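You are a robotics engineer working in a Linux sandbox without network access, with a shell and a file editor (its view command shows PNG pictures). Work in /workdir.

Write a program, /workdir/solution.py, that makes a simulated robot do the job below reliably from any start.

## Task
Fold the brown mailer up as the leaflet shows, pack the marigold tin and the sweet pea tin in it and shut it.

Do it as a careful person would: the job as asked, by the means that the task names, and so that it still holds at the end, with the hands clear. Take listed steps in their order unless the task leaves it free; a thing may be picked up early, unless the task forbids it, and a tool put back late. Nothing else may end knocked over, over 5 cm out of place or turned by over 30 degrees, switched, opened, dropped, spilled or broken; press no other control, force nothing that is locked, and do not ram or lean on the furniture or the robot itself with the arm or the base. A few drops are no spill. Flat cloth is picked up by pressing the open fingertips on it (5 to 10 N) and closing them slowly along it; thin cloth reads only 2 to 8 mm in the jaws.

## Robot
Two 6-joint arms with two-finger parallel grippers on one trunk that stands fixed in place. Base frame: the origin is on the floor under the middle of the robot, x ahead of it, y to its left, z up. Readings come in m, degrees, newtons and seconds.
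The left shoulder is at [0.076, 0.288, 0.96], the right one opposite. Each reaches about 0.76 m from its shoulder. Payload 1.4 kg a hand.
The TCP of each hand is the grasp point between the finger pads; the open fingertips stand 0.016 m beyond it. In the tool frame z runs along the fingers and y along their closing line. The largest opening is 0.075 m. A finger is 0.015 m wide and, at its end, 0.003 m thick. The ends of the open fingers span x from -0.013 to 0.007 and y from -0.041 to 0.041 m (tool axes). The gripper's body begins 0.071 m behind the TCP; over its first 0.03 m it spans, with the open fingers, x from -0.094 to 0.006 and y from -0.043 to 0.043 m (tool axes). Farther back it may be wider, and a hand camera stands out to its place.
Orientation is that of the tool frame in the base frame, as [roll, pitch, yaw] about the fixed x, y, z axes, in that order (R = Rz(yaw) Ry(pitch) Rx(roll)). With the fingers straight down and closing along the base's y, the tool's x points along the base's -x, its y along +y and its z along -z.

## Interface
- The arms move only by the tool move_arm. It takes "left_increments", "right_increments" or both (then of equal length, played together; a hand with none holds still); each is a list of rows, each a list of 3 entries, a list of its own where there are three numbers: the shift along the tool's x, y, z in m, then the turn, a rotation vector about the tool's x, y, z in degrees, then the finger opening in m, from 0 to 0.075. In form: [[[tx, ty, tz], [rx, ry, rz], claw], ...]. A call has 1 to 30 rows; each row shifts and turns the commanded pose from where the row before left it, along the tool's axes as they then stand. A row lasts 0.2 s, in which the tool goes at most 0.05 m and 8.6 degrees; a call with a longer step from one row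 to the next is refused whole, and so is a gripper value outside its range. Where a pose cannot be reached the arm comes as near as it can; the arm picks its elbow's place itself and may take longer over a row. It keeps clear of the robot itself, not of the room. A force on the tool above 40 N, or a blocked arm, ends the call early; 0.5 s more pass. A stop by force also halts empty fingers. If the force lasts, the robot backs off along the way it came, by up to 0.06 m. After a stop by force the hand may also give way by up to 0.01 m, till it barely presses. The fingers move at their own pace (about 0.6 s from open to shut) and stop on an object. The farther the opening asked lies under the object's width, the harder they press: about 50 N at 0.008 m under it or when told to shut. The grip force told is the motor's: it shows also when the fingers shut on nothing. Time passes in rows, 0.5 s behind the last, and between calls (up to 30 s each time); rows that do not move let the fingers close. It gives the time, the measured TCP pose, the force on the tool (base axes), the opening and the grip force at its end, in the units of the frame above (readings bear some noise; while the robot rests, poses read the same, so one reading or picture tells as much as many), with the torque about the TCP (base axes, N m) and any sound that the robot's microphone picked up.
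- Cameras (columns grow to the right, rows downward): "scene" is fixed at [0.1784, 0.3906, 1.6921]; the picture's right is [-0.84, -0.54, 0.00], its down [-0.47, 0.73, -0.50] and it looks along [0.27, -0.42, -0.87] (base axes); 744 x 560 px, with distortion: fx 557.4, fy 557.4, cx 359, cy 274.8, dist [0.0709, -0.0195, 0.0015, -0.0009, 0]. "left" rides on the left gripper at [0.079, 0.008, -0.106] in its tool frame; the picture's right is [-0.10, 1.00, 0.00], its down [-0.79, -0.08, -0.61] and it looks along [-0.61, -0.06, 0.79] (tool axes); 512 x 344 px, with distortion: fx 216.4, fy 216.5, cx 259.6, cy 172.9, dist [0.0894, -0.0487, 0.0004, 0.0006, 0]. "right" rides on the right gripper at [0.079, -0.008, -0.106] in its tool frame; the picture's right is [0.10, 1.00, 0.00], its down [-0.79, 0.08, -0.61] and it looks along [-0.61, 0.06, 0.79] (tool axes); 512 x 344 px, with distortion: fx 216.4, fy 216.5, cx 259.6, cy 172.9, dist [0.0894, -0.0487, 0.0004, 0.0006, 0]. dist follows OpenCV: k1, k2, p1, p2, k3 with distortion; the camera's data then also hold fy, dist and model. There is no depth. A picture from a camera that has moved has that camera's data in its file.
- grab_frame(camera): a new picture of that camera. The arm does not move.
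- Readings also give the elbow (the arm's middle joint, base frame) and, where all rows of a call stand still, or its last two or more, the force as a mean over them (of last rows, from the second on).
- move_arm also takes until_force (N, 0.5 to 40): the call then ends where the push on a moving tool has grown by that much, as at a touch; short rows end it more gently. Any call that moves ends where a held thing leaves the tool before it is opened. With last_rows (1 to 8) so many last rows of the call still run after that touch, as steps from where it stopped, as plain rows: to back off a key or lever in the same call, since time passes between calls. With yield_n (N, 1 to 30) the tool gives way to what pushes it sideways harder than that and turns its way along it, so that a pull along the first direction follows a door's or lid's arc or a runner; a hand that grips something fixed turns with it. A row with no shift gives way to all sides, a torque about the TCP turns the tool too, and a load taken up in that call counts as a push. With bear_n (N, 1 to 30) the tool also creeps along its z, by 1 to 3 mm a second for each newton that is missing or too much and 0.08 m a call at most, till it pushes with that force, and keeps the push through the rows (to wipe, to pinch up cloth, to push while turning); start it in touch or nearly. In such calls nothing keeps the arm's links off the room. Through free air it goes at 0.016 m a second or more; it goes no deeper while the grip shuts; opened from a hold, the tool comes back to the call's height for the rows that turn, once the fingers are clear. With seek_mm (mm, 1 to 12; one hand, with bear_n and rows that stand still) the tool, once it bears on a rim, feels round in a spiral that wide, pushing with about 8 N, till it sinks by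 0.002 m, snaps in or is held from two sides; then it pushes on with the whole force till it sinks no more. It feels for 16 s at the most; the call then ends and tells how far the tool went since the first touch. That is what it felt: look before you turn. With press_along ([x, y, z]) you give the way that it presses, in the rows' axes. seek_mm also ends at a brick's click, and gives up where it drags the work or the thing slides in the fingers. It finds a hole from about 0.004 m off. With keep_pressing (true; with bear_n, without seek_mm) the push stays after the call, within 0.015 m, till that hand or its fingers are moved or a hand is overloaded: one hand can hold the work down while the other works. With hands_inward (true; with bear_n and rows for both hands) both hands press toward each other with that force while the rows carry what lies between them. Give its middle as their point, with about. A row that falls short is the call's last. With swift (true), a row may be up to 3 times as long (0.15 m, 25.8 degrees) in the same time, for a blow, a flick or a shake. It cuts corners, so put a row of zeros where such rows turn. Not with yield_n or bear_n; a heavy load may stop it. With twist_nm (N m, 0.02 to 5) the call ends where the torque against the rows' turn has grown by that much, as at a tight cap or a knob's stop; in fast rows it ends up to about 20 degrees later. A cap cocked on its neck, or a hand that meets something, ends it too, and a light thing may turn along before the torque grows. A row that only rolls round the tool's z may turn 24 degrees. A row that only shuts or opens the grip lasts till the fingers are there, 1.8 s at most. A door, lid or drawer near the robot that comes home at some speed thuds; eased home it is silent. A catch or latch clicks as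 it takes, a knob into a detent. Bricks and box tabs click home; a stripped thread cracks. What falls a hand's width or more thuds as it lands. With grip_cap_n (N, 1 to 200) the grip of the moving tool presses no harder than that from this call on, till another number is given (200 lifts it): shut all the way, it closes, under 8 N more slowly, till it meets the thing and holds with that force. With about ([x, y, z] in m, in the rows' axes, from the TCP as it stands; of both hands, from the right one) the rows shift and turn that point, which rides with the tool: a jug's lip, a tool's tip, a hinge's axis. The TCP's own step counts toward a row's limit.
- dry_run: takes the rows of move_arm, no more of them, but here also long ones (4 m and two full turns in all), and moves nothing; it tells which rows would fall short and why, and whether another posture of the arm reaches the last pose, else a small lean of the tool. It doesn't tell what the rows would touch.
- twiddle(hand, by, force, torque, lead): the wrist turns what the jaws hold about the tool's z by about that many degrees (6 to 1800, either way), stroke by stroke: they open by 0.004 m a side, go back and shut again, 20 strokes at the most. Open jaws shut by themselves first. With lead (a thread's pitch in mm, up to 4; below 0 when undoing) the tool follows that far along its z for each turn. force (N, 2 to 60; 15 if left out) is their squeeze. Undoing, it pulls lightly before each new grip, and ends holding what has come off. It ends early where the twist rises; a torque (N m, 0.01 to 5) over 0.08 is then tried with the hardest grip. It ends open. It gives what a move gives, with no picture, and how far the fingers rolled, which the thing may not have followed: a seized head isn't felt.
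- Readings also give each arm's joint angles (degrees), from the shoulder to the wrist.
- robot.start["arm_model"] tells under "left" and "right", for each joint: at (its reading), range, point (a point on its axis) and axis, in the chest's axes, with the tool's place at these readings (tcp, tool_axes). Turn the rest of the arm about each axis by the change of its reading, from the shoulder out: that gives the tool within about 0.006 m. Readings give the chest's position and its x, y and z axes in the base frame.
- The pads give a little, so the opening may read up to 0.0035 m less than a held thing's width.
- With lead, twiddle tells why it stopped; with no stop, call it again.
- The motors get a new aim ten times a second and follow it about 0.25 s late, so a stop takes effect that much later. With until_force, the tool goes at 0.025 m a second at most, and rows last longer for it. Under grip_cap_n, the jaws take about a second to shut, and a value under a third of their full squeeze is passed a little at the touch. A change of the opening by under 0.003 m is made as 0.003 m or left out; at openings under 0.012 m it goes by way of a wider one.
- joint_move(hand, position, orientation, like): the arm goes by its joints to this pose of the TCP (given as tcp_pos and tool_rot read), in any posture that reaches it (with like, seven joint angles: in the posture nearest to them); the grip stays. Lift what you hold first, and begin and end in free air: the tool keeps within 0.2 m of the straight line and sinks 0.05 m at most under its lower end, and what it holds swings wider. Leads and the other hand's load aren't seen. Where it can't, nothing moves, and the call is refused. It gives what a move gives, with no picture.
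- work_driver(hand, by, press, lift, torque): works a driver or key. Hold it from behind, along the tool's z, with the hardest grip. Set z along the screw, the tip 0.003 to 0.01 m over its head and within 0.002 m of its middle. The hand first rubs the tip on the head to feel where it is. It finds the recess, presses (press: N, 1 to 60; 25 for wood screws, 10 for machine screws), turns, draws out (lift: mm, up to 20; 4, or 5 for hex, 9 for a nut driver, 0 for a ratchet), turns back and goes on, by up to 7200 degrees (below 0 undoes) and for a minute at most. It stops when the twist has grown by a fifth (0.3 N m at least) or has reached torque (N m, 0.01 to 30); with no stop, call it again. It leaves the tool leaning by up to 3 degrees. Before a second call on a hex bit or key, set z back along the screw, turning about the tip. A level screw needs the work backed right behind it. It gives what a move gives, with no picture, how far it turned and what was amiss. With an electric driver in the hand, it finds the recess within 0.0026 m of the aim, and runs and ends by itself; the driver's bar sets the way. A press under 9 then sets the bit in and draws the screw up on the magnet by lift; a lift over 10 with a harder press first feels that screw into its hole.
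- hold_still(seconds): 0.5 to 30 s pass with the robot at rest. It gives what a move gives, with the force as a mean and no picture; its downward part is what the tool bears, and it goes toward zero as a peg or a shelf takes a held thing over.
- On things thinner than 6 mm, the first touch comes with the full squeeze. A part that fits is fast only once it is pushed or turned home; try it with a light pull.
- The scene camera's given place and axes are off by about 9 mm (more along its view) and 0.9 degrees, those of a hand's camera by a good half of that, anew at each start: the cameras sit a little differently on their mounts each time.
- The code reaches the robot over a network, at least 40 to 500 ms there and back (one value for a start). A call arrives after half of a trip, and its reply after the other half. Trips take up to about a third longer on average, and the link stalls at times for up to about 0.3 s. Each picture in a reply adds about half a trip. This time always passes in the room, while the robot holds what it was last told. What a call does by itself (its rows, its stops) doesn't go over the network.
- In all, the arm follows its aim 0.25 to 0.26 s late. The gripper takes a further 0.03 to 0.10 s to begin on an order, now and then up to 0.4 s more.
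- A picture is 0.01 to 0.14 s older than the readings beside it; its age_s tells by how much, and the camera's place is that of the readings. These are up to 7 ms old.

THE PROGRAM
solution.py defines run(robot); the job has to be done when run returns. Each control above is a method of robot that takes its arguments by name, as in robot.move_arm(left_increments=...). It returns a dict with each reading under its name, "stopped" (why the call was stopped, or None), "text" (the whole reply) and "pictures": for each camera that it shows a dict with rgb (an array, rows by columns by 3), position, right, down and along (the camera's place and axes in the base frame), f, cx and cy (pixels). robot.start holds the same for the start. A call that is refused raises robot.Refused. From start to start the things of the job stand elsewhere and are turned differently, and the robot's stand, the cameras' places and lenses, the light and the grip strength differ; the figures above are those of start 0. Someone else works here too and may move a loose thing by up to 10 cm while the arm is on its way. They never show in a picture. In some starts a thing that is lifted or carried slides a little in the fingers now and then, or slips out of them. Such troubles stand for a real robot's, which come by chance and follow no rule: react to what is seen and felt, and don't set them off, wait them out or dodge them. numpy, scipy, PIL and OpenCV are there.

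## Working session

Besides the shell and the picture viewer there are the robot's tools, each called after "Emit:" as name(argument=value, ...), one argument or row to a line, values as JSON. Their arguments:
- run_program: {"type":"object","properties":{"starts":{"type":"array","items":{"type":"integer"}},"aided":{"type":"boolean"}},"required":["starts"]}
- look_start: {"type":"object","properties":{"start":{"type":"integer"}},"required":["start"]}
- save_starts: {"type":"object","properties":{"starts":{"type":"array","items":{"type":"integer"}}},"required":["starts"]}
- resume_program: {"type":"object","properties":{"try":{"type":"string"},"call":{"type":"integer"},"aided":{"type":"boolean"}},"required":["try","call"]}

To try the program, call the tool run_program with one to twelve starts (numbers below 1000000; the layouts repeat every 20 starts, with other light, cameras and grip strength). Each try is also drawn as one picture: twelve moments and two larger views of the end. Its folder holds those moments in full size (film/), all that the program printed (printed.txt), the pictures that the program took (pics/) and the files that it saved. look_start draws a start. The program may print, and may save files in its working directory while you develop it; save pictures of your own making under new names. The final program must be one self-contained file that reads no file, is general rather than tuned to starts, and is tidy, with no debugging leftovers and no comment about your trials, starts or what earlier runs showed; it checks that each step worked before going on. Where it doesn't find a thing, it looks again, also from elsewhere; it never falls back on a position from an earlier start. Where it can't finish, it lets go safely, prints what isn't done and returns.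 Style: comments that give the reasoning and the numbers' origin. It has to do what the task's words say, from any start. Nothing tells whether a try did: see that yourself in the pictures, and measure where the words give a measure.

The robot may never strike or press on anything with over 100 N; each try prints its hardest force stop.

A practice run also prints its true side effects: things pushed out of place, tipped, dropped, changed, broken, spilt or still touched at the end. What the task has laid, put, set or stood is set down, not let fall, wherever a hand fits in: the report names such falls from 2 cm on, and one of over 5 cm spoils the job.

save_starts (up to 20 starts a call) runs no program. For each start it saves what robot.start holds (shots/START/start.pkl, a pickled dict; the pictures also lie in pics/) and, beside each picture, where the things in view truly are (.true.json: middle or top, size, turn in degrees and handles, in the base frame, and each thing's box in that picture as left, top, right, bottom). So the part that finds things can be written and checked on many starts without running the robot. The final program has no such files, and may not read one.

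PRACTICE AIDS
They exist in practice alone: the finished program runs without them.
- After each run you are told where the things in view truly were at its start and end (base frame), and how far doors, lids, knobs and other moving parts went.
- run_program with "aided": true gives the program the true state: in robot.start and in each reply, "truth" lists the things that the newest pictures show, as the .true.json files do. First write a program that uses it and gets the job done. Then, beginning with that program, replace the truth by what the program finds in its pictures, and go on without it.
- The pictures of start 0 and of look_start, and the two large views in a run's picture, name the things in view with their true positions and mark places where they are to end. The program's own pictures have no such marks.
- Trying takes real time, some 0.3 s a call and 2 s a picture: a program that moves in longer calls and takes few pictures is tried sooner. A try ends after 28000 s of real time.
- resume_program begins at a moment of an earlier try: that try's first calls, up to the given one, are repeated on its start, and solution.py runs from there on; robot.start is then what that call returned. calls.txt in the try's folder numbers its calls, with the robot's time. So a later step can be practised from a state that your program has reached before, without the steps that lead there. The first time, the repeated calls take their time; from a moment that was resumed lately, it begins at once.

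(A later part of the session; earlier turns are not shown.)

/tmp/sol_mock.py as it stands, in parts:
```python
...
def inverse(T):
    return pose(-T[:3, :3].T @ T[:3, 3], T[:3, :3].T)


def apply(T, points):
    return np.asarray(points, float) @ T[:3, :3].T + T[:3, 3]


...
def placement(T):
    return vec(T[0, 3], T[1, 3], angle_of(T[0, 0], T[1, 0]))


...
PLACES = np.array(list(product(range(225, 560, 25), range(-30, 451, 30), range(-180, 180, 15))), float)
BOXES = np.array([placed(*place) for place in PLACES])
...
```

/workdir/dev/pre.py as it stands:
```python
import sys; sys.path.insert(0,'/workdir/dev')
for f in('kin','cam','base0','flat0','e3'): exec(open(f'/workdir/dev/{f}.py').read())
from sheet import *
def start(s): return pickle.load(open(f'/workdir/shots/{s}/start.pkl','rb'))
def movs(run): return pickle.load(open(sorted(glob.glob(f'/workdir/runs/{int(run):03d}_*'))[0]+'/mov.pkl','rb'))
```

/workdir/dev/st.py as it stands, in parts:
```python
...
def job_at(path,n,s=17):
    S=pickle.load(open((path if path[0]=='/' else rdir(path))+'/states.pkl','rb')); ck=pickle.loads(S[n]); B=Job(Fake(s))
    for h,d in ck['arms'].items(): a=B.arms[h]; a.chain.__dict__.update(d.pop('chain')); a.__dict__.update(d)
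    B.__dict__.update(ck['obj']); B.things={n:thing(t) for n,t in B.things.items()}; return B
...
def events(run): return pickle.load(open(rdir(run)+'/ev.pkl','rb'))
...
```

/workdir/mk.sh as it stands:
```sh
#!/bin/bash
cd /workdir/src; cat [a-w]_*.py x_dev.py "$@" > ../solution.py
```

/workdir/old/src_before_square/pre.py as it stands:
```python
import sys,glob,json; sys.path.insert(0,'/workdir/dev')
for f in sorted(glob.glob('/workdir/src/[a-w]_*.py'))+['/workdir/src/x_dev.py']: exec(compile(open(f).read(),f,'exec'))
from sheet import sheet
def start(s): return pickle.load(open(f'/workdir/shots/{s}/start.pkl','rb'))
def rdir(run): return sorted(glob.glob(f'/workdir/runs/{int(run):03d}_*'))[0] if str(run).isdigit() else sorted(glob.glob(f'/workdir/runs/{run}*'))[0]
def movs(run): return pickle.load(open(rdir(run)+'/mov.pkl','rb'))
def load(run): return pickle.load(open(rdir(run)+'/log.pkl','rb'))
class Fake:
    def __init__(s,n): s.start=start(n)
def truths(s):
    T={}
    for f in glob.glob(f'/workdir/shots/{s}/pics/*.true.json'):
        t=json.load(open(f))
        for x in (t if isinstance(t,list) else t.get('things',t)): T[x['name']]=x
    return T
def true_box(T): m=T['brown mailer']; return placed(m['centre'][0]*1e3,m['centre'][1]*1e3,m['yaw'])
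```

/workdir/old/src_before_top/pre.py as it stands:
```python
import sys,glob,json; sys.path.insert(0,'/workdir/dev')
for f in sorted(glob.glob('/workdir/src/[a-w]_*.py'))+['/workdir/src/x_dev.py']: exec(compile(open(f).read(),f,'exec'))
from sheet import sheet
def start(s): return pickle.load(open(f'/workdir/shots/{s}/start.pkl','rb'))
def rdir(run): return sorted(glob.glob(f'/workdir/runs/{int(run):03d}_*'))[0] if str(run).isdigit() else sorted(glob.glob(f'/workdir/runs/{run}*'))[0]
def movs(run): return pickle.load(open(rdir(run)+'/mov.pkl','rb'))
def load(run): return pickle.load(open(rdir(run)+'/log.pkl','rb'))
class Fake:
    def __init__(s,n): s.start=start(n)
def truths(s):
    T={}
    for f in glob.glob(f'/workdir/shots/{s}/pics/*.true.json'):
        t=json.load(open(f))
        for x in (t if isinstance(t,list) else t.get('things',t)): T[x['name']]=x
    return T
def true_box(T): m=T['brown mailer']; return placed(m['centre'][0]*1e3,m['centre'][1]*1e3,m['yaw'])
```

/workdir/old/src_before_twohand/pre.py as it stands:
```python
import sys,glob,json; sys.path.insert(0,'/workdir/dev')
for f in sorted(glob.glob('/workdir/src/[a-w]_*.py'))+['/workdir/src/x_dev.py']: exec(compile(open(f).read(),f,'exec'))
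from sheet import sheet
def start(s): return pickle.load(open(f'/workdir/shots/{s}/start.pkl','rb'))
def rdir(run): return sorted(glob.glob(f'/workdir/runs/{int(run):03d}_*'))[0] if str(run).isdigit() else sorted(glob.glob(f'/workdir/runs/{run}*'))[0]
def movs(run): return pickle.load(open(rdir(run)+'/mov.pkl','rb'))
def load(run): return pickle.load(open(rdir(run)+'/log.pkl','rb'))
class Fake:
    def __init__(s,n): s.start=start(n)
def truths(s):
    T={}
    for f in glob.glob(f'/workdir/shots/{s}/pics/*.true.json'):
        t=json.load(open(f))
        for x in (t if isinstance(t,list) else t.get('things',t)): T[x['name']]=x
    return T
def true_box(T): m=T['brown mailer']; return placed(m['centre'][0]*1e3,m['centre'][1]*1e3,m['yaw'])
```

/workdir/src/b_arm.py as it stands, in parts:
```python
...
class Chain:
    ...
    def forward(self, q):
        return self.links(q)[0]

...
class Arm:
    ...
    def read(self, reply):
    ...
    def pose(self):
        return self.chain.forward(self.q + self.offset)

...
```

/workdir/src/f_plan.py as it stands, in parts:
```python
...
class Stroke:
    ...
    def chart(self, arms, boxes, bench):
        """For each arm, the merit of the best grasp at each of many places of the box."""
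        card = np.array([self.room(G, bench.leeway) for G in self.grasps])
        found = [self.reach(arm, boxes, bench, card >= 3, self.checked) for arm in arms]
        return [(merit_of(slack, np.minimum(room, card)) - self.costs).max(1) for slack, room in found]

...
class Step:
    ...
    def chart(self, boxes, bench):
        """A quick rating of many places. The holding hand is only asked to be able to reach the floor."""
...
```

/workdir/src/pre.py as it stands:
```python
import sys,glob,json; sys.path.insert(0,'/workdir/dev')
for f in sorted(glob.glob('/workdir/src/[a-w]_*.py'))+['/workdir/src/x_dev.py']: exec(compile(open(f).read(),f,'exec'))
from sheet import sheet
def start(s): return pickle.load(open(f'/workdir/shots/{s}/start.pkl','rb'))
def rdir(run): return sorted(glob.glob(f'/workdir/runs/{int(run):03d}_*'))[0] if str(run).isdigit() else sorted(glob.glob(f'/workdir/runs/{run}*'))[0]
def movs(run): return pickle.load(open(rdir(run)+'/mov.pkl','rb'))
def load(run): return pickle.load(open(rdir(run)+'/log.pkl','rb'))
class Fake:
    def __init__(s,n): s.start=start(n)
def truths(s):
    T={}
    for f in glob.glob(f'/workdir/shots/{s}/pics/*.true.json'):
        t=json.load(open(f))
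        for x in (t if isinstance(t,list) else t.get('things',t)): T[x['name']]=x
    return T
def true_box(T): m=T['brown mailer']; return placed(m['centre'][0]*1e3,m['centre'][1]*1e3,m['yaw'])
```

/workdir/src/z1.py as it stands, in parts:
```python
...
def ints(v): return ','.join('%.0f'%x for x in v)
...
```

```bash
cd /workdir; cat src/z1.py src/x_dev.py; cat dev/st.py | head -80; cat runs/080_start17/story.txt | cut -c1-220 | tail -22
```

```text
import time, traceback
class W: pass
TN={'front':'front wall','back':'back wall','lid':'lid','tuck':'tuck flap'}
for s_ in('left','right'): TN.update({s_+' outer':s_+' outer wall',s_+' top':s_+' wall top',s_+' inner':s_+' inner wall',s_+' wing':s_+' lid wing',s_+' front ear':s_+' front ear',s_+' back ear':s_+' back ear'})
def short(n): return ''.join(w[0] for w in n.split() if w!='the')
LOG=[]
def say(*a): LOG.append(' '.join(map(str,a)))
def ints(v): return ','.join('%.0f'%x for x in v)
_agree=agreement
def agreement(*a): W.agree=r=_agree(*a); return r
_choose=Stroke.choose
class Dev(Job):
    HELP=True; ev=[]; K=None; last={}; stop=None; cks=()
    def mock(B): return hasattr(type(B.robot.r),'mock')
    def aided(B): return 'brown mailer' in B.robot.truth
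    def true(B): R=B.robot; return B.K@R.box(),{n:R.truth[t]['now'] for n,t in TN.items() if t in R.truth}
    def look(B,camera):
        v=Job.look(B,camera); B.robot.pics[-1].update(camera=v.camera,doubt=B.doubts[camera],cast=v.cast); return v
    def survey(B):
        Job.survey(B)
        if B.mock(): B.edge=B.box[0,3]-125
        B.K=B.box@inverse(B.robot.box()) if B.aided() else None
        say('survey',B.robot.n,ints(placement(B.box)),'edge %.0f'%B.edge,*[short(n)+' '+ints(placement(t.place)) for n,t in B.things.items()],'scene',B.doubts['scene'][0])
    def event(B,kind,f):
        e=dict(kind=kind,box=B.box,angles=dict(B.angles),guesses=list(B.guesses),trail=list(B.trail),locked=dict(B.locked),things=deepcopy(B.things),edge=B.edge,first=len(B.robot.pics),n=B.robot.n,task=B.task); B.ev.append(e); bad=None
        try: f()
        except Trouble as t: bad=t
        e.update(last=len(B.robot.pics),got=(B.box,dict(B.angles)),agree=W.agree,true=B.true() if B.K is not None else None); return e,bad
    def inspect(B):
        if B.mock():
            M=B.robot.r; M.box=B.box; M.angles.update(B.guesses[0] if B.guesses else {}); B.clicked|=set(SIDES); B.angles={**M.angles,**B.locked}; B.guesses=[]; B.trail=[]
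            return
        e,bad=B.event('inspect',lambda:Job.inspect(B)); o=[]
        if e['true']:
            box,A=e['true']; d=placement(inverse(box)@B.box); err={n:B.angles.get(n,0)-a for n,a in A.items() if TN[n] in B.robot.now}
            for s_ in SIDES:
                if s_+' top' in err and s_+' inner' in err: err[s_+' inner']+=err.pop(s_+' top')
            o=['%s=%.0f'%(short(n),a) for n,a in A.items() if abs(a-B.last.get(n,0))>3 and not B.last.update({n:a})]+['|']+['%s%+.0f'%(short(n),x) for n,x in err.items() if abs(x)>5]
            if abs(d*[1,1,3]).max()>10: o.append('d'+ints(d))
            if B.robot.truth['brown mailer']['tilt']: o.append('TILT%s'%B.robot.truth['brown mailer']['tilt'])
            if B.HELP and not B.mock() and (bad or max(map(abs,err.values()),default=0)>12 or abs(d*[1,1,3]).max()>25):
                o.append('HELP'); B.angles={n:a for n,a in A.items() if n in B.angles}|B.locked; B.guesses=[]; B.trail=[]; bad=None; B.box=box if abs(d*[1,1,3]).max()>12 else B.box
        else: o=['%s=%.0f'%(short(n),a) for n,a in B.angles.items() if abs(a-B.last.get(n,0))>4 and not B.last.update({n:a})]
        slid=haul(placement(e['box']),placement(B.box))
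        say(' ',len(B.ev)-1,'%.2f'%W.agree[0]+'*'*((e['last']-e['first'])//3-1),*o,'slid%.0f'%slid if slid>12 else '')
        if bad: raise bad
    def aim_at_box(B,arm):
        if B.mock(): return
        e,bad=B.event('aim',lambda:Job.aim_at_box(B,arm)); d=haul(placement(e['box']),placement(B.box))
        if W.agree[0]<.5 or d>8: say('  aim',len(B.ev)-1,'%.2f/%.0f'%W.agree,'%.0f'%d)
        if bad and not(B.HELP and e['true'] and haul(placement(e['true'][0]),placement(B.box))<25): raise bad
    def slide_toward(B,goal): say('  to',ints(goal)); Job.slide_toward(B,goal)
    def note_tin(B,name,view,near,span):
        if B.mock() and B.task.startswith('pack') and span==120 and np.allclose(near,B.box[:2,3]): B.packed[name]=vec(72*TINS.index(name)-36,0,0); return
        r=Job.note_tin(B,name,view,near,span)
        if B.task: say('  tin',None if r is None else ints(B.packed.get(name,r)[:2]))
        return r
    def attempt(B,task,later):
        B.task=task.name; R=B.robot; save_state(B); say('%d %s'%(R.n,short(task.name)))
        if B.stop and B.stop(task): raise KeyboardInterrupt
        try: Job.attempt(B,task,later)
        except Trouble as t: say('  !',str(t)[:110],[f.name for f in traceback.extract_tb(t.__traceback__)][2:5]); raise
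    def begin(B,grip,holder=None):
        say('  '+grip.arm.hand[0],'%.0f'%np.degrees(np.arccos(-grip.G[2,2]))+'~%d'%B.leeway*bool(B.leeway)); return Job.begin(B,grip,holder)
def save_state(B):
    d={k:v for k,v in B.__dict__.items() if k not in('robot','arms','tasks','charts','stop','ev','survey')}; R=B.robot
    arms={h:{k:v for k,v in a.__dict__.items() if k not in('robot','chain','partner')}|{'chain':a.chain.__dict__} for h,a in B.arms.items()}
    d['things']={n:t.__dict__ for n,t in B.things.items()}; W.states[R.n]=pickle.dumps(dict(n=R.n,arms=arms,obj=d,truth=R.truth))
def thing(d): t=Thing.__new__(Thing); t.__dict__.update(d); return t
from copy import deepcopy
W.states={}
def make(robot):
    if 'CK' in globals():
        R,d=restore(robot); B=Dev.__new__(Dev); B.leeway=0; B.passed=set(); B.__dict__.update(d); B.robot=R; B.arms=R.arms; B.things={n:thing(t) for n,t in d['things'].items()}; B.charts={}; B.tasks=[]; B.list_tasks(); B.survey=lambda:None
    else: R=Spy(robot); B=Dev(R); R.arms=B.arms; B.task=''; B.last={}
    B.ev=[]; return R,B
def run(robot):
    R,B=make(robot); t=time.process_time(); end='DONE'
    if 'setup' in globals(): setup(B)
    try:
        with redirect_stdout(io.StringIO()):
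            try: B.finish()
            except (Trouble,robot.Refused) as e: end='STOP %s'%e
            B.stand_clear()
    except KeyboardInterrupt: end='halted'
    except Exception as e: end='CRASH %r %s'%(e,[(f.name,f.line[:80]) for f in traceback.extract_tb(e.__traceback__)][-3:])
    for e in B.ev: e['things']={n:t.__dict__ for n,t in e['things'].items()}
    R.save(); pickle.dump(B.ev,open('ev.pkl','wb')); pickle.dump(W.states,open('states.pkl','wb'))
    open('story.txt','w').write(''.join((' ;'+l[1:] if l[0]==' ' else '\n'+l).rstrip() for l in LOG).replace(';  ',';').replace('; ',';')+'\n'+end+'\n')
    print(end,R.n,'calls, cpu %.0f'%(time.process_time()-t),'again:',{short(k):len(v) for k,v in B.tried.items() if len(v)>1},'help',sum('HELP' in l for l in LOG))
import io
from contextlib import redirect_stdout
import pickle, base64, zlib
np.set_printoptions(precision=1, suppress=True, linewidth=200)
class Spy:
    def __init__(s, robot): s.r=robot; s.start=robot.start; s.Refused=robot.Refused; s.n=0; s.log=[]; s.pics=[]; s.truth={}; s.arms={}; s.note(robot.start); s.tag=''
    def note(s, r):
        s.now={t['name'].replace('brown mailer ',''):t for t in r.get('truth') or []}; s.truth.update(s.now)
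    def __getattr__(s, name):
        f=getattr(s.r,name)
        def g(**kw):
            r=f(**kw); s.n+=1; s.note(r)
            for l in r.get('text','').split('\n'):
                if any(w in l.lower() for w in('click','thud','sound','heard','crack')): say('  ['+l[:60].replace('heard: ','')+']')
            if name=='grab_frame':
                s.pics.append(dict(cam=kw['camera'],tag=s.tag,n=s.n,pic=r['pictures'][kw['camera']],truth=dict(s.truth),fresh=list(s.now),arms={h:dict(q=a.q.copy(),told=a.told.copy(),T=a.pose(),gap=a.gap,mount=getattr(a,'mount',None)) for h,a in s.arms.items()}))
            elif name!='dry_run':
                s.log.append(dict(n=s.n,name=name,kw={k:v for k,v in kw.items() if 'incr' not in k},hand=[k[:-11] for k in kw if 'incr' in k],cmd={h:a.command.copy() for h,a in s.arms.items()},aim={h:a.aim.copy() for h,a in s.arms.items()},way={h:a.way.copy() for h,a in s.arms.items()},r={k:v for k,v in r.items() if k not in('truth','text','pictures')}))
            return r
        return g
    def angles(s):
        return ' '.join('%s=%.0f'%(''.join(w[0] for w in n.split()),t['now']) for n,t in s.now.items() if 'now' in t and abs(t['now'])>.5)
    def box(s):
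        m=s.truth['brown mailer']; return pose([m['centre'][0]*1e3,m['centre'][1]*1e3,740],turn(Z,s.yaw()))
    def yaw(s):
        y=s.truth['brown mailer']['yaw']; ys=[y]
        for n,o in(('back wall',0),('front wall',180),('left outer wall',-90),('right outer wall',90),('lid',0),('tuck flap',0)):
            if n in s.now: a=s.now[n]['axis']; ys.append(y+(np.degrees(np.arctan2(a[1],a[0]))+o-y+180)%360-180)
        return np.median(ys)
    def save(s):
        pickle.dump(s.pics,open('log.pkl','wb')); pickle.dump(s.log,open('mov.pkl','wb'))
def hand(yaw=0, lean=(0,0)):
    return from_rotvec([-lean[1],lean[0],0])@turn(Z,yaw)@np.diag([-1.,1,-1])
def tip(p,R,pt=(0,0,16)): return pose(np.array(p,float)-R@np.array(pt,float),R)
def checkpoint(R,name,obj):
    arms={h:{k:v for k,v in a.__dict__.items() if k not in('robot','chain','partner')}|{'chain':a.chain.__dict__} for h,a in R.arms.items()}
    pickle.dump(dict(n=R.n,arms=arms,obj=obj,truth=R.truth),open('ck_%s.pkl'%name,'wb')); print('CK',name,R.n)
def restore(robot):
    ck=pickle.loads(zlib.decompress(base64.b64decode(CK))); R=Spy(robot); R.n=ck['n']; R.truth={**ck['truth'],**R.truth}
    for h,d in ck['arms'].items():
        a=Arm.__new__(Arm); a.__dict__.update(d); a.robot=R; a.refused=getattr(a,'refused',[]); a.push=np.r_[a.push,0,0,0][:6]; a.chain=Chain.__new__(Chain); a.chain.__dict__.update(d['chain']); R.arms[h]=a
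    R.arms['left'].partner=R.arms['right']; R.arms['right'].partner=R.arms['left']
    return R,ck['obj']
def snap(R,cam,tag=''):
    R.tag=tag; return R.grab_frame(camera=cam)['pictures'][cam]
exec(open('/workdir/dev/vis.py').read())
def job_at(path,n,s=17):
    S=pickle.load(open((path if path[0]=='/' else rdir(path))+'/states.pkl','rb')); ck=pickle.loads(S[n]); B=Job(Fake(s))
    for h,d in ck['arms'].items(): a=B.arms[h]; a.chain.__dict__.update(d.pop('chain')); a.__dict__.update(d)
    B.__dict__.update(ck['obj']); B.things={n:thing(t) for n,t in B.things.items()}; return B
def thing(d): t=Thing.__new__(Thing); t.__dict__.update(d); return t
def events(run): return pickle.load(open(rdir(run)+'/ev.pkl','rb'))
ints=lambda v:','.join('%.0f'%x for x in v)
670 rrf ;r 18 ;73 0.78 ro=46 rt=18 ri=12 rfe=84 rbe=84 |
692 rrfi ;r 12 ;! the left arm stopped: row 16 (row 16: the arm would meet the robot's body;short by 0.003 m and 1.0 degrees) ['begin', 'begin', 'take_hold'] ;75 0.76 |
708 rrfi ;r 12 ;! the left arm stopped: row 12 (row 12: the arm would meet the robot's body;short by 0.003 m and 1.0 degrees) ['begin', 'begin', 'take_hold'] ;77 0.77 |
724 rrfi ;to 375,60,-90 ;l 0 ;79 0.78 | ;r 18 ;[click, click] ;82 0.76 ro=90 rt=89 ri=92 rfe=90 rbe=90 |
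772 rrfi ;to 350,0,-75 ;l 0 ;84 0.81 | ;r 24 ;! the left arm stopped: row 18 (row 18: the arm would meet the robot's body;short by 0.003 m and 1.0 degrees) ['begin', 'begin', 'take_hold'] ;86 0.80 |
804 rrfi ;to 400,-30,-90 ;l 0 ;88 0.77 | ;r 18 ;91 0.76 |
847 rrfi ;to 350,180,-75 ;l 0 ;93 0.78 f=90 | ;r 18 ;! the left arm stopped: row 10 (row 10: the arm would meet the robot's body;short by 0.003 m and 1.0 degrees) ['begin', 'begin', 'take_hold'] ;95 0.81 |
880 rrfi ;to 450,30,-90 ;l 0 ;97 0.76 | ;r 18 ;100 0.78 |
923 flw ;l 50 ;103 0.78 l=-1 lw=98 |
946 frw ;r 60~5 ;106 0.76 b=91 l=5 rw=35 | slid12
973 frw ;to 375,30,-75 ;l 0~5 ;108 0.78 | ;r 50~5 ;111 0.80 rw=98 |
1016 bt ;to 375,60,-45 ;l 0 ;113 0.80 | ;l 60 ;116 0.76 l=-22 t=49 |
1057 pmt ;r 27 ;tin 387,-274 ;tin -37,14 ;119 0.79 lw=95 |
1090 pspt ;r 27 ;tin 454,-273 ;tin 453,-274 ;tin 38,4 ;122 0.79 |
1121 ll ;to 375,-30,45 ;r 0 ;124 0.81 | ;r 40 ;126 0.78 l=28 |
1150 sl ;r 20 ;129 0.76 l=50 |
1176 sl ;r 10 ;132 0.73 |
1201 sl ;r 10 ;135 0.73 l=55 |
1224 sl ;to 400,60,0 ;r 0 ;138 0.73 |
1246 sl ;to 400,60,0 ;r 0 ;141 0.74 |
1271 sl ;to 375,60,0 ;r 0 ;144 0.85 l=92 t=88 |
DONE
```

```bash
cd /workdir; cat dev/vis.py | cut -c1-260; ls runs/080_start17 | head -20; ls runs/080_start17/film | head -20; ls runs/080_start17/pics | wc -l; tail -12 runs/080_start0/story.txt | cut -c1-200
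```

```text
exec(open('/workdir/src/pre.py').read()); import time
TN={'front':'front wall','back':'back wall','lid':'lid','tuck':'tuck flap'}
for s_ in('left','right'): TN.update({s_+' outer':s_+' outer wall',s_+' top':s_+' wall top',s_+' inner':s_+' inner wall',s_+' wing':s_+' lid wing',s_+' front ear':s_+' front ear',s_+' back ear':s_+' back ear'})
short=lambda n:''.join(w[0] for w in n.split())
def mkview(l,A,cast=None,doubt=None):
    p=l['pic']
    for h,a in A.items(): a.q=l['arms'][h]['q']; a.gap=l['arms'][h]['gap']; a.offset=a.chain.solve(l['arms'][h]['T'],a.q)[0]-a.q
    cam=l.get('camera'); cam=cam if cam is not None else camera_pose(p) if l['cam']=='scene' else l['arms'][l['cam']]['T']@l['arms'][l['cam']]['mount']
    return View(p,cam,doubt or((8,.8) if l['cam']=='scene' else (1,.25)),[BEAM_POINTS]+[x for h,a in A.items() for x in a.parts(h!=l['cam'])],cast)
def tstate(l):
    S=Spy.__new__(Spy); S.truth=l['truth']; S.now={n:l['truth'][n] for n in l['fresh']}
    return S.box(),{n:l['truth'][t]['now'] for n,t in TN.items() if t in l['truth']}
def tint(v):
    im=v.picture['rgb'].astype(float)*.6; im[...,0]+=100*np.maximum(v.evidence,0); im[...,2]+=100*(1-v.known); return im.astype(np.uint8)
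def overlay(v,S,crop=True,size=500):
    seen,slope,miss,clear,w=S.edges(v,2); at=v.pixels(S.points[seen]); im=v.picture['rgb']; H,Wd=im.shape[:2]; x0,y0,x1,y1=0,0,Wd,H
    if crop and len(at):
        c=(at.min(0)+at.max(0))/2; h=max(np.ptp(at[:,0])/2,np.ptp(at[:,1])*.72,50)+12; x0,x1,y0,y1=[int(x) for x in(max(c[0]-h,0),min(c[0]+h,Wd),max(c[1]-h*.7,0),min(c[1]+h*.7,H))]
    k=min(size/(x1-x0),size*.7/(y1-y0)); im=cv2.resize(im[y0:y1,x0:x1],None,fx=k,fy=k,interpolation=cv2.INTER_CUBIC); out=np.zeros((int(size*.7)+1,size+1,3),np.uint8); out[:im.shape[0],:im.shape[1]]=im
    for p,c in zip(at,clear): cv2.circle(out,tuple(np.round(((p-(x0,y0)+.5)*k-.5)*4).astype(int)),4,(0,255,0) if c>.4 else (255,0,255),-1,cv2.LINE_AA,2)
    return out
def diffs(S,box,A,lim=3): return ' '.join('%s%+.0f'%(short(n),S.angles.get(n,0)-A[n]) for n in A if abs(S.angles.get(n,0)-A[n])>lim)
calls.txt
ev.pkl
film
film.png
log.pkl
mov.pkl
pics
printed.txt
solution.py
states.pkl
story.txt
00_0s.png
01_190s.png
02_702s.png
03_1042s.png
04_1506s.png
05_1856s.png
06_2259s.png
07_2619s.png
08_2871s.png
09_3017s.png
10_3254s.png
11_3380s.png
586
1004 pmt ;r 27 ;tin 529,-306 ;tin -34,3 ;112 0.74 |
1035 pspt ;r 27 ;tin 468,-233 ;tin 39,6 ;115 0.74 |
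1066 ll ;to 375,60,135 ;l 0 ;117 0.74 | ;to 375,60,135 ;l 0 ;119 0.77 | ;l 10 ;121 0.83 b=92 l=25 |
1109 sl ;l 10 ;124 0.91 l=49 t=46 | l-22 t+6 HELP
1130 sl ;l 10 ;! the right arm stopped: row 1 (row 1: the arm would meet the robot's body;short by 0.003 m and 5.0 degrees) ['begin', 'begin', 'come'] ;125 0.82 |
1140 sl ;l 10 ;128 0.86 |
1166 sl ;to 375,60,165 ;l 10 ;131 0.86 l=56 t=51 |
1191 sl ;to 375,60,165 ;l 10 ;134 0.87 |
1217 sl ;to 375,60,165 ;l 10 ;137 0.87 |
1243 sl ;to 375,30,165 ;to 375,30,165 ;to 375,30,165 ;r 40~12 ;139 0.82 t=47 | slid58 ;to 375,30,165 ;! no hand can slide the box ['arrange', 'bring_to_hand', 'slide_toward'] ;140 0.81 lw=94 |
1265 sl ;to 400,30,165 ;to 400,30,165 ;to 400,30,165 ;! no hand can slide the box ['arrange', 'bring_to_hand', 'slide_toward'] ;141 0.82 |
STOP 8 attempts to shut the lid have failed
```

```bash
cd /workdir; cat dev/sheet.py 2>/dev/null | head; grep -n "def sheet\|def movs\|def load\|def rdir" -A4 src/pre.py | cut -c1-240; cat > /tmp/g1.py <<'E'
exec(open('/workdir/dev/st.py').read())
L=load('080_start17'); print([(l['n'],l['cam']) for l in L if 1145<l['n']<1180])
M=movs('080_start17'); print([(m['n'],m['hand'],m['r']['t']) for m in M if 1145<m['n']<1180])
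E
python3 /tmp/g1.py
```

```text
import sys,pickle,cv2,numpy as np,glob
def sheet(ims,cols=3,w=512,out='/tmp/a.png'):
    h=int(w*max(i.shape[0]/i.shape[1] for i in ims)); rows=(len(ims)+cols-1)//cols
    S=np.zeros((rows*h,cols*w,3),np.uint8)
    for k,i in enumerate(ims):
        hh=min(h,int(w*i.shape[0]/i.shape[1])); 
        S[(k//cols)*h:(k//cols)*h+hh,(k%cols)*w:(k%cols+1)*w]=cv2.resize(i,(w,hh),interpolation=cv2.INTER_AREA if w<i.shape[1] else cv2.INTER_CUBIC)
    cv2.imwrite(out,S[:,:,::-1])
def load(run):
    d=sorted(glob.glob(f'/workdir/runs/{int(run):03d}_*'))[0] if str(run).isdigit() else run
5:def rdir(run): return sorted(glob.glob(f'/workdir/runs/{int(run):03d}_*'))[0] if str(run).isdigit() else sorted(glob.glob(f'/workdir/runs/{run}*'))[0]
6:def movs(run): return pickle.load(open(rdir(run)+'/mov.pkl','rb'))
7:def load(run): return pickle.load(open(rdir(run)+'/log.pkl','rb'))
8-class Fake:
9-    def __init__(s,n): s.start=start(n)
10-def truths(s):
11-    T={}
[(1148, 'right'), (1150, 'scene'), (1152, 'left'), (1156, 'right'), (1171, 'right'), (1174, 'left'), (1176, 'scene'), (1178, 'left')]
[(1146, ['right'], 3006.9), (1147, ['right'], 3011.8), (1149, ['right'], 3016.8), (1151, ['left'], 3023.7), (1153, ['left'], 3025.1), (1154, ['left'], 3026.6), (1155, ['right'], 3032.0), (1157, ['right'], 3033.4), (1158, ['right'], 3034.4), (1159, ['right'], 3035.3), (1160, ['right'], 3036.3), (1161, ['right'], 3037.2), (1162, ['right'], 3043.9), (1163, ['right'], 3045.9), (1164, ['right'], 3052.0), (1165, ['right'], 3054.6), (1166, ['left'], 3055.9), (1167, ['left'], 3057.7), (1168, ['right'], 3059.1), (1169, ['right'], 3061.8), (1170, ['right'], 3063.6), (1172, ['right'], 3069.3), (1173, ['left'], 3071.4), (1175, ['left'], 3076.9), (1177, ['left'], 3085.7), (1179,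 ['left'], 3087.2)]
```

View /workdir/runs/080_start17/film.png

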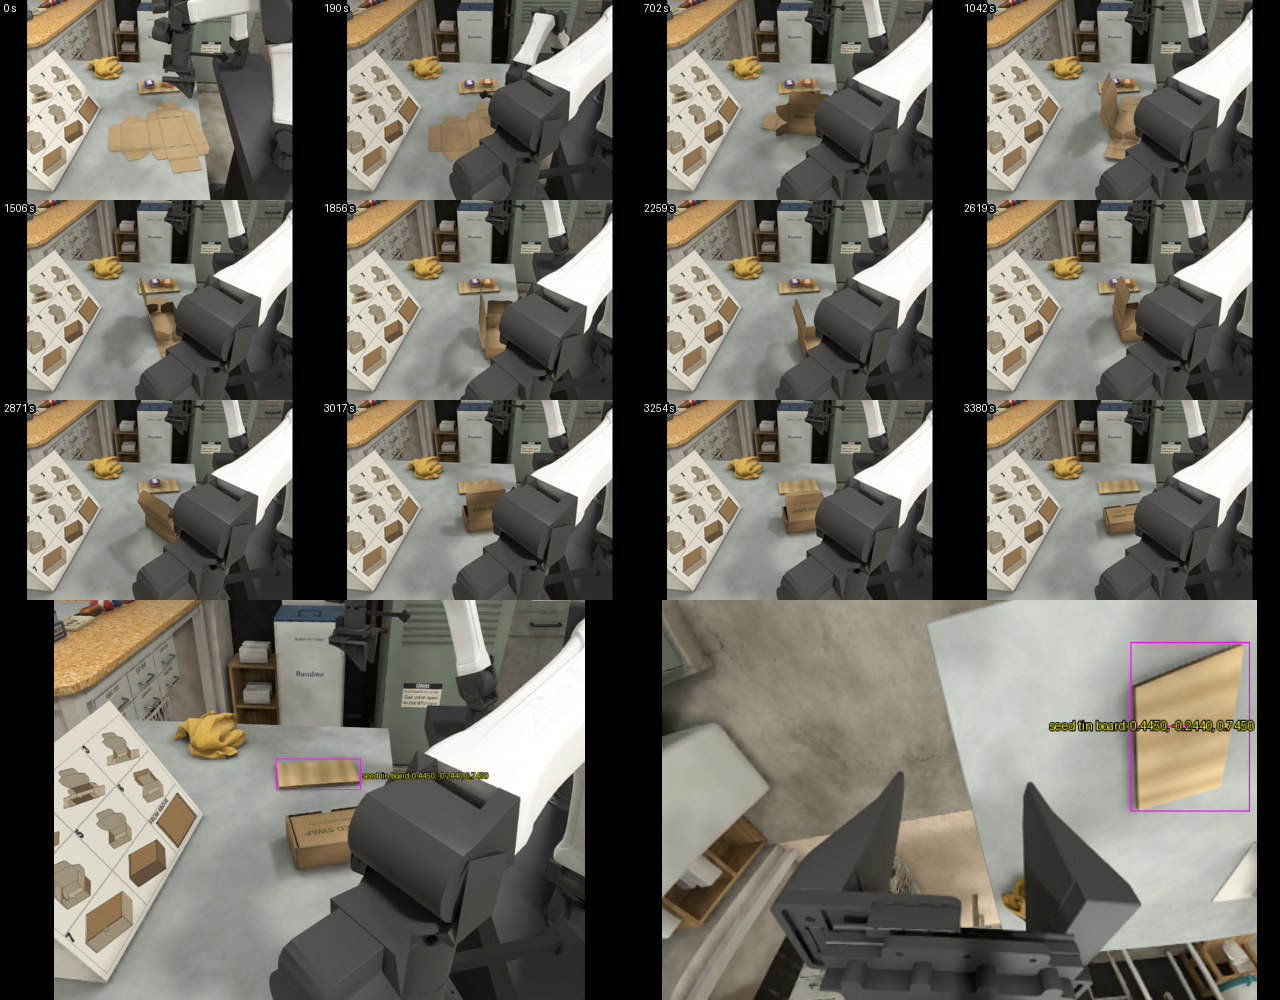

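```bash
cd /workdir; ./mk.sh z1.py; cat > /tmp/b1.py <<'E'
exec(open('/workdir/dev/st.py').read())
for run,s in(('080_start2',2),('080_start17',17)):
    S=pickle.load(open(rdir(run)+'/states.pkl','rb')); n=sorted(S)[0]; B=job_at(run,n,s)
    for a in B.arms.values(): a.refused=[]
    tb,tf=B.tasks[4],B.tasks[5]
    t=time.time(); cb=tb.step(tb.before).chart(BOXES,B); cf=tf.step(tf.before).chart(BOXES,B); print(run,'edge',B.edge,time.time()-t)
    both=np.minimum(cb,cf)
    for y in range(-180,180,15):
        m=PLACES[:,2]==y
        if max(cb[m].max(),cf[m].max())>-40: print(y,'back %.0f (%d) front %.0f (%d) both %.0f (%d)'%(cb[m].max(),(cb[m]>-5).sum(),cf[m].max(),(cf[m]>-5).sum(),both[m].max(),(both[m]>-5).sum()),ints(PLACES[m][both[m].argmax()]))
E
OMP_NUM_THREADS=1 python3 /tmp/b1.py; cat runs/080_start2/story.txt | cut -c1-260 | head -14
```

```text
080_start2 edge 155.57223693273477 4.418109893798828
-180 back -7 (0) front 7 (14) both -99 (0) 225,-30,-180
-165 back -99 (0) front 3 (5) both -99 (0) 225,-30,-165
-150 back -99 (0) front -30 (0) both -99 (0) 225,-30,-150
-135 back -99 (0) front -19 (0) both -99 (0) 225,-30,-135
-60 back -99 (0) front -3 (2) both -99 (0) 225,-30,-60
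-45 back -99 (0) front 6 (7) both -99 (0) 225,-30,-45
-30 back -99 (0) front 8 (14) both -99 (0) 225,-30,-30
-15 back -99 (0) front 9 (28) both -99 (0) 225,-30,-15
0 back -4 (1) front 9 (22) both -99 (0) 225,-30,0
15 back 1 (3) front 9 (19) both -12 (0) 350,240,15
30 back -5 (0) front 7 (16) both -14 (0) 375,240,30
45 back -76 (0) front 5 (6) both -99 (0) 225,-30,45
150 back -99 (0) front 2 (6) both -99 (0) 225,-30,150
165 back -99 (0) front 8 (11) both -99 (0) 225,-30,165
080_start17 edge 259.284631358561 2.7844340801239014
-180 back 4 (27) front 9 (41) both 4 (6) 375,180,-180
-165 back 4 (18) front 9 (41) both 3 (6) 400,180,-165
-150 back -99 (0) front 9 (34) both -99 (0) 225,-30,-150
-135 back -99 (0) front 9 (25) both -99 (0) 225,-30,-135
-120 back -99 (0) front 8 (19) both -99 (0) 225,-30,-120
-105 back -99 (0) front 8 (21) both -99 (0) 225,-30,-105
-90 back -99 (0) front 9 (30) both -99 (0) 225,-30,-90
-75 back -99 (0) front 9 (42) both -99 (0) 225,-30,-75
-60 back -99 (0) front 9 (50) both -99 (0) 225,-30,-60
-45 back -99 (0) front 9 (57) both -99 (0) 225,-30,-45
-30 back -99 (0) front 9 (47) both -99 (0) 225,-30,-30
-15 back 3 (3) front 9 (58) both -7 (0) 375,30,-15
0 back 4 (25) front 9 (55) both 4 (15) 375,30,0
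15 back 4 (34) front 9 (49) both 4 (26) 400,30,15
30 back -0 (9) front 7 (31) both -3 (4) 475,30,30
45 back -95 (0) front 5 (9) both -99 (0) 225,-30,45
135 back -99 (0) front 6 (9) both -99 (0) 225,-30,135
150 back 4 (8) front 9 (29) both -6 (0) 475,120,150
165 back 4 (29) front 9 (40) both 2 (6) 400,180,165

survey 76 290,260,-85 edge 156 l 797,211,-16 mt 407,-42,0 spt 311,-50,0 b 359,-48,-83 scene 4
76 plif ;l 0 ;1 0.96 li=8 |
97 prif ;l 0 ;3 0.96 ri=7 |
119 prif ;l 0 ;5 0.96 ri=18 |
144 pff ;l 0 ;! the left arm stopped: row 20 (row 20: the arm would meet the robot's body;short by 0.015 m and 5.0 degrees) ['begin', 'begin', 'come'] ;6 0.96 |
153 pff ;l 0 ;! the left arm stopped: row 20 (row 20: the arm would meet the robot's body;short by 0.015 m and 5.0 degrees) ['begin', 'begin', 'come'] ;7 0.96 |
162 pff ;l 0 ;! the left arm stopped: row 20 (row 20: the arm would meet the robot's body;short by 0.015 m and 5.0 degrees) ['begin', 'begin', 'come'] ;8 0.96 |
171 pff ;to 350,150,15 ;l 0 ;11 0.96 ri=14 | slid78 ;l 0 ;13 0.95 f=15 |
211 ptf ;l 0 ;15 0.95 t=14 |
235 rbw ;to 350,150,15 ;l 0 ;18 0.97 | slid54 ;l 10 ;21 0.90 b=93 l=-10 lbe=-42 rbe=-42 |
286 rfw ;to 275,240,-15 ;to 300,240,15 ;to 300,240,15 ;l 24~12 ;! the right arm stopped: row 13 (row 13: the arm would meet the robot's body;short by 0.004 m and 1.0 degrees) ['arrange', 'bring_to_hand', 'slide_toward'] ;23 0.92 | slid28
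302 rfw ;to 350,240,0 ;to 300,240,-15 ;to 300,240,-15 ;! no hand can slide the box ['arrange', 'bring_to_hand', 'slide_toward'] ;24 0.92 |
309 rfw ;to 350,240,0 ;to 300,240,-15 ;to 300,240,-15 ;l 24~12 ;! the right arm stopped: row 14 (row 14: the arm would meet the robot's body;short by 0.003 m and 1.0 degrees) ['arrange', 'bring_to_hand', 'slide_toward'] ;26 0.90 | slid19
```

```bash
cd /workdir; cat > /tmp/g1.py <<'E'
exec(open('/workdir/dev/st.py').read())
for run,s,ns in(('080_start17',17,(1150,1176,1271)),('080_start0',0,(1109,))):
  M=movs(run); E=events(run)
  for n0 in ns:
    B=job_at(run,n0,s); e=[e for e in E if e['n']>n0 and e['kind']=='aim']; ins=[e for e in E if e['n']>n0 and e['kind']=='inspect'][0]; e=[x for x in e if x['n']<ins['n']][-1]; box=e['got'][0]
    print(run,n0,'box',ints(placement(box)),'true',ints(placement(inverse(box)@e['true'][0])),'after',ints(placement(inverse(box)@ins['true'][0])),{k:round(e['angles'][k]) for k in('lid','tuck')},{k:round(e['true'][1][k]) for k in('lid','tuck')})
    for m in M:
        if e['n']<m['n']<e['n']+9:
            o=[]
            for h,a in B.arms.items():
                a.refused=[]; a.read(m['r']); T=inverse(box)@a.pose(); A=inverse(box)@a.chain.forward(m['aim'][h]+a.offset)
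                o.append('%s tip %s off %s z %s gap %.0f'%(h[0],ints(apply(T,16*Z)),ints(apply(T,16*Z)-apply(A,16*Z)),ints(100*T[:3,2]),a.gap))
            print(' ',m['n'],m['hand'][0][0] if m['hand'] else '',' | '.join(o))
E
OMP_NUM_THREADS=1 python3 /tmp/g1.py
```

```text
080_start17 1150 box 400,-0,15 true -2,2,0 after -0,-1,-1 {'lid': 30, 'tuck': 47} {'lid': 28, 'tuck': 50}
  1157 r l tip -5,62,36 off -2,2,-3 z -28,-46,-84 gap 0 | r tip -4,-8,159 off -3,-1,-4 z 33,-18,-93 gap 38
  1158 r l tip -5,62,36 off -2,2,-3 z -28,-46,-84 gap 0 | r tip -2,-7,160 off -2,-0,-2 z 34,-17,-92 gap 38
  1159 r l tip -5,62,36 off -2,2,-3 z -28,-46,-84 gap 0 | r tip 1,-6,164 off 1,1,2 z 35,-17,-92 gap 38
  1160 r l tip -5,62,36 off -2,2,-3 z -28,-46,-84 gap 0 | r tip -2,-8,161 off -1,-1,-1 z 34,-18,-92 gap 38
  1161 r l tip -5,62,36 off -2,2,-3 z -28,-46,-84 gap 0 | r tip -1,-7,162 off -0,-0,-1 z 34,-17,-92 gap 38
  1162 r l tip -5,62,36 off -2,2,-3 z -28,-46,-84 gap 0 | r tip 1,-25,90 off 1,7,20 z 35,34,-87 gap 38
  1163 r l tip -5,62,36 off -2,2,-3 z -28,-46,-84 gap 0 | r tip 2,-29,79 off 2,2,9 z 34,48,-81 gap 38
080_start17 1176 box 400,-2,14 true 0,0,-0 after -1,1,0 {'lid': 51, 'tuck': 47} {'lid': 50, 'tuck': 49}
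  1183 r l tip -4,59,37 off -3,1,-1 z -28,-47,-84 gap 0 | r tip 3,-43,135 off 3,-0,3 z 18,17,-97 gap 38
  1184 r l tip -4,59,37 off -3,1,-2 z -28,-47,-84 gap 0 | r tip 1,-44,131 off 1,-2,-1 z 17,17,-97 gap 38
  1185 r l tip -4,59,37 off -3,1,-2 z -28,-47,-84 gap 0 | r tip 0,-42,131 off 0,0,-1 z 17,18,-97 gap 38
  1186 r l tip -4,59,37 off -3,1,-2 z -28,-47,-84 gap 0 | r tip -2,-43,131 off -2,-1,-1 z 17,18,-97 gap 38
  1187 r l tip -4,59,37 off -3,1,-2 z -28,-47,-84 gap 0 | r tip 2,-44,133 off 3,-2,1 z 18,18,-97 gap 38
  1188 r l tip -5,59,37 off -4,1,-2 z -28,-47,-84 gap 0 | r tip 0,-30,79 off 0,1,9 z 17,49,-86 gap 38
  1189 r l tip -5,59,37 off -4,1,-2 z -28,-47,-84 gap 0 | r tip -3,-63,52 off -3,-2,1 z 16,13,-98 gap 50
080_start17 1271 box 395,14,15 true 1,1,-0 after -0,1,0 {'lid': 56, 'tuck': 48} {'lid': 54, 'tuck': 49}
  1278 r l tip -4,61,38 off -3,2,-1 z -28,-47,-84 gap 0 | r tip -1,-49,124 off -1,-1,0 z -1,27,-96 gap 38
  1279 r l tip -4,61,38 off -3,2,-1 z -28,-47,-84 gap 0 | r tip 2,-49,125 off 2,-1,1 z 0,27,-96 gap 38
  1280 r l tip -4,61,38 off -3,2,-1 z -28,-47,-84 gap 0 | r tip 1,-47,126 off 1,1,3 z 0,27,-96 gap 38
  1281 r l tip -4,61,38 off -3,2,-1 z -28,-47,-84 gap 0 | r tip 0,-49,122 off 0,-1,-2 z -0,26,-96 gap 38
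  1282 r l tip -4,61,38 off -3,2,-1 z -28,-47,-84 gap 0 | r tip -0,-48,124 off -0,0,1 z 0,27,-96 gap 38
  1283 r l tip -4,61,38 off -3,2,-1 z -28,-47,-84 gap 0 | r tip -2,-27,79 off -2,3,10 z -1,43,-90 gap 38
  1284 r l tip -4,61,38 off -4,2,-1 z -28,-47,-84 gap 0 | r tip -2,-28,72 off -2,3,2 z -1,50,-87 gap 38
080_start0 1109 box 379,57,135 true 1,1,0 after 2,0,-0 {'lid': 26, 'tuck': 52} {'lid': 25, 'tuck': 51}
  1116 l l tip -2,-4,169 off -2,-2,5 z -19,-18,-97 gap 38 | r tip 1,60,38 off 0,-2,-0 z 17,-67,-72 gap 0
  1117 l l tip -2,-2,166 off -2,-0,2 z -18,-18,-97 gap 38 | r tip 1,60,38 off 0,-2,-0 z 17,-67,-72 gap 0
  1118 l l tip 2,-2,163 off 2,-1,-2 z -17,-18,-97 gap 38 | r tip 1,60,38 off 0,-2,-0 z 17,-67,-72 gap 0
  1119 l l tip 0,-2,163 off 0,-1,-1 z -17,-18,-97 gap 38 | r tip 1,60,38 off 0,-2,-0 z 17,-67,-72 gap 0
  1120 l l tip 0,0,163 off -0,2,-1 z -17,-18,-97 gap 38 | r tip 1,60,38 off 0,-2,-0 z 17,-67,-72 gap 0
  1121 l l tip 3,-26,85 off 3,5,15 z -16,36,-92 gap 38 | r tip -0,61,37 off -0,-0,-2 z 18,-67,-72 gap 0
  1122 l l tip 3,-28,80 off 3,3,11 z -17,49,-86 gap 38 | r tip -0,62,36 off -0,0,-2 z 17,-67,-72 gap 0
```

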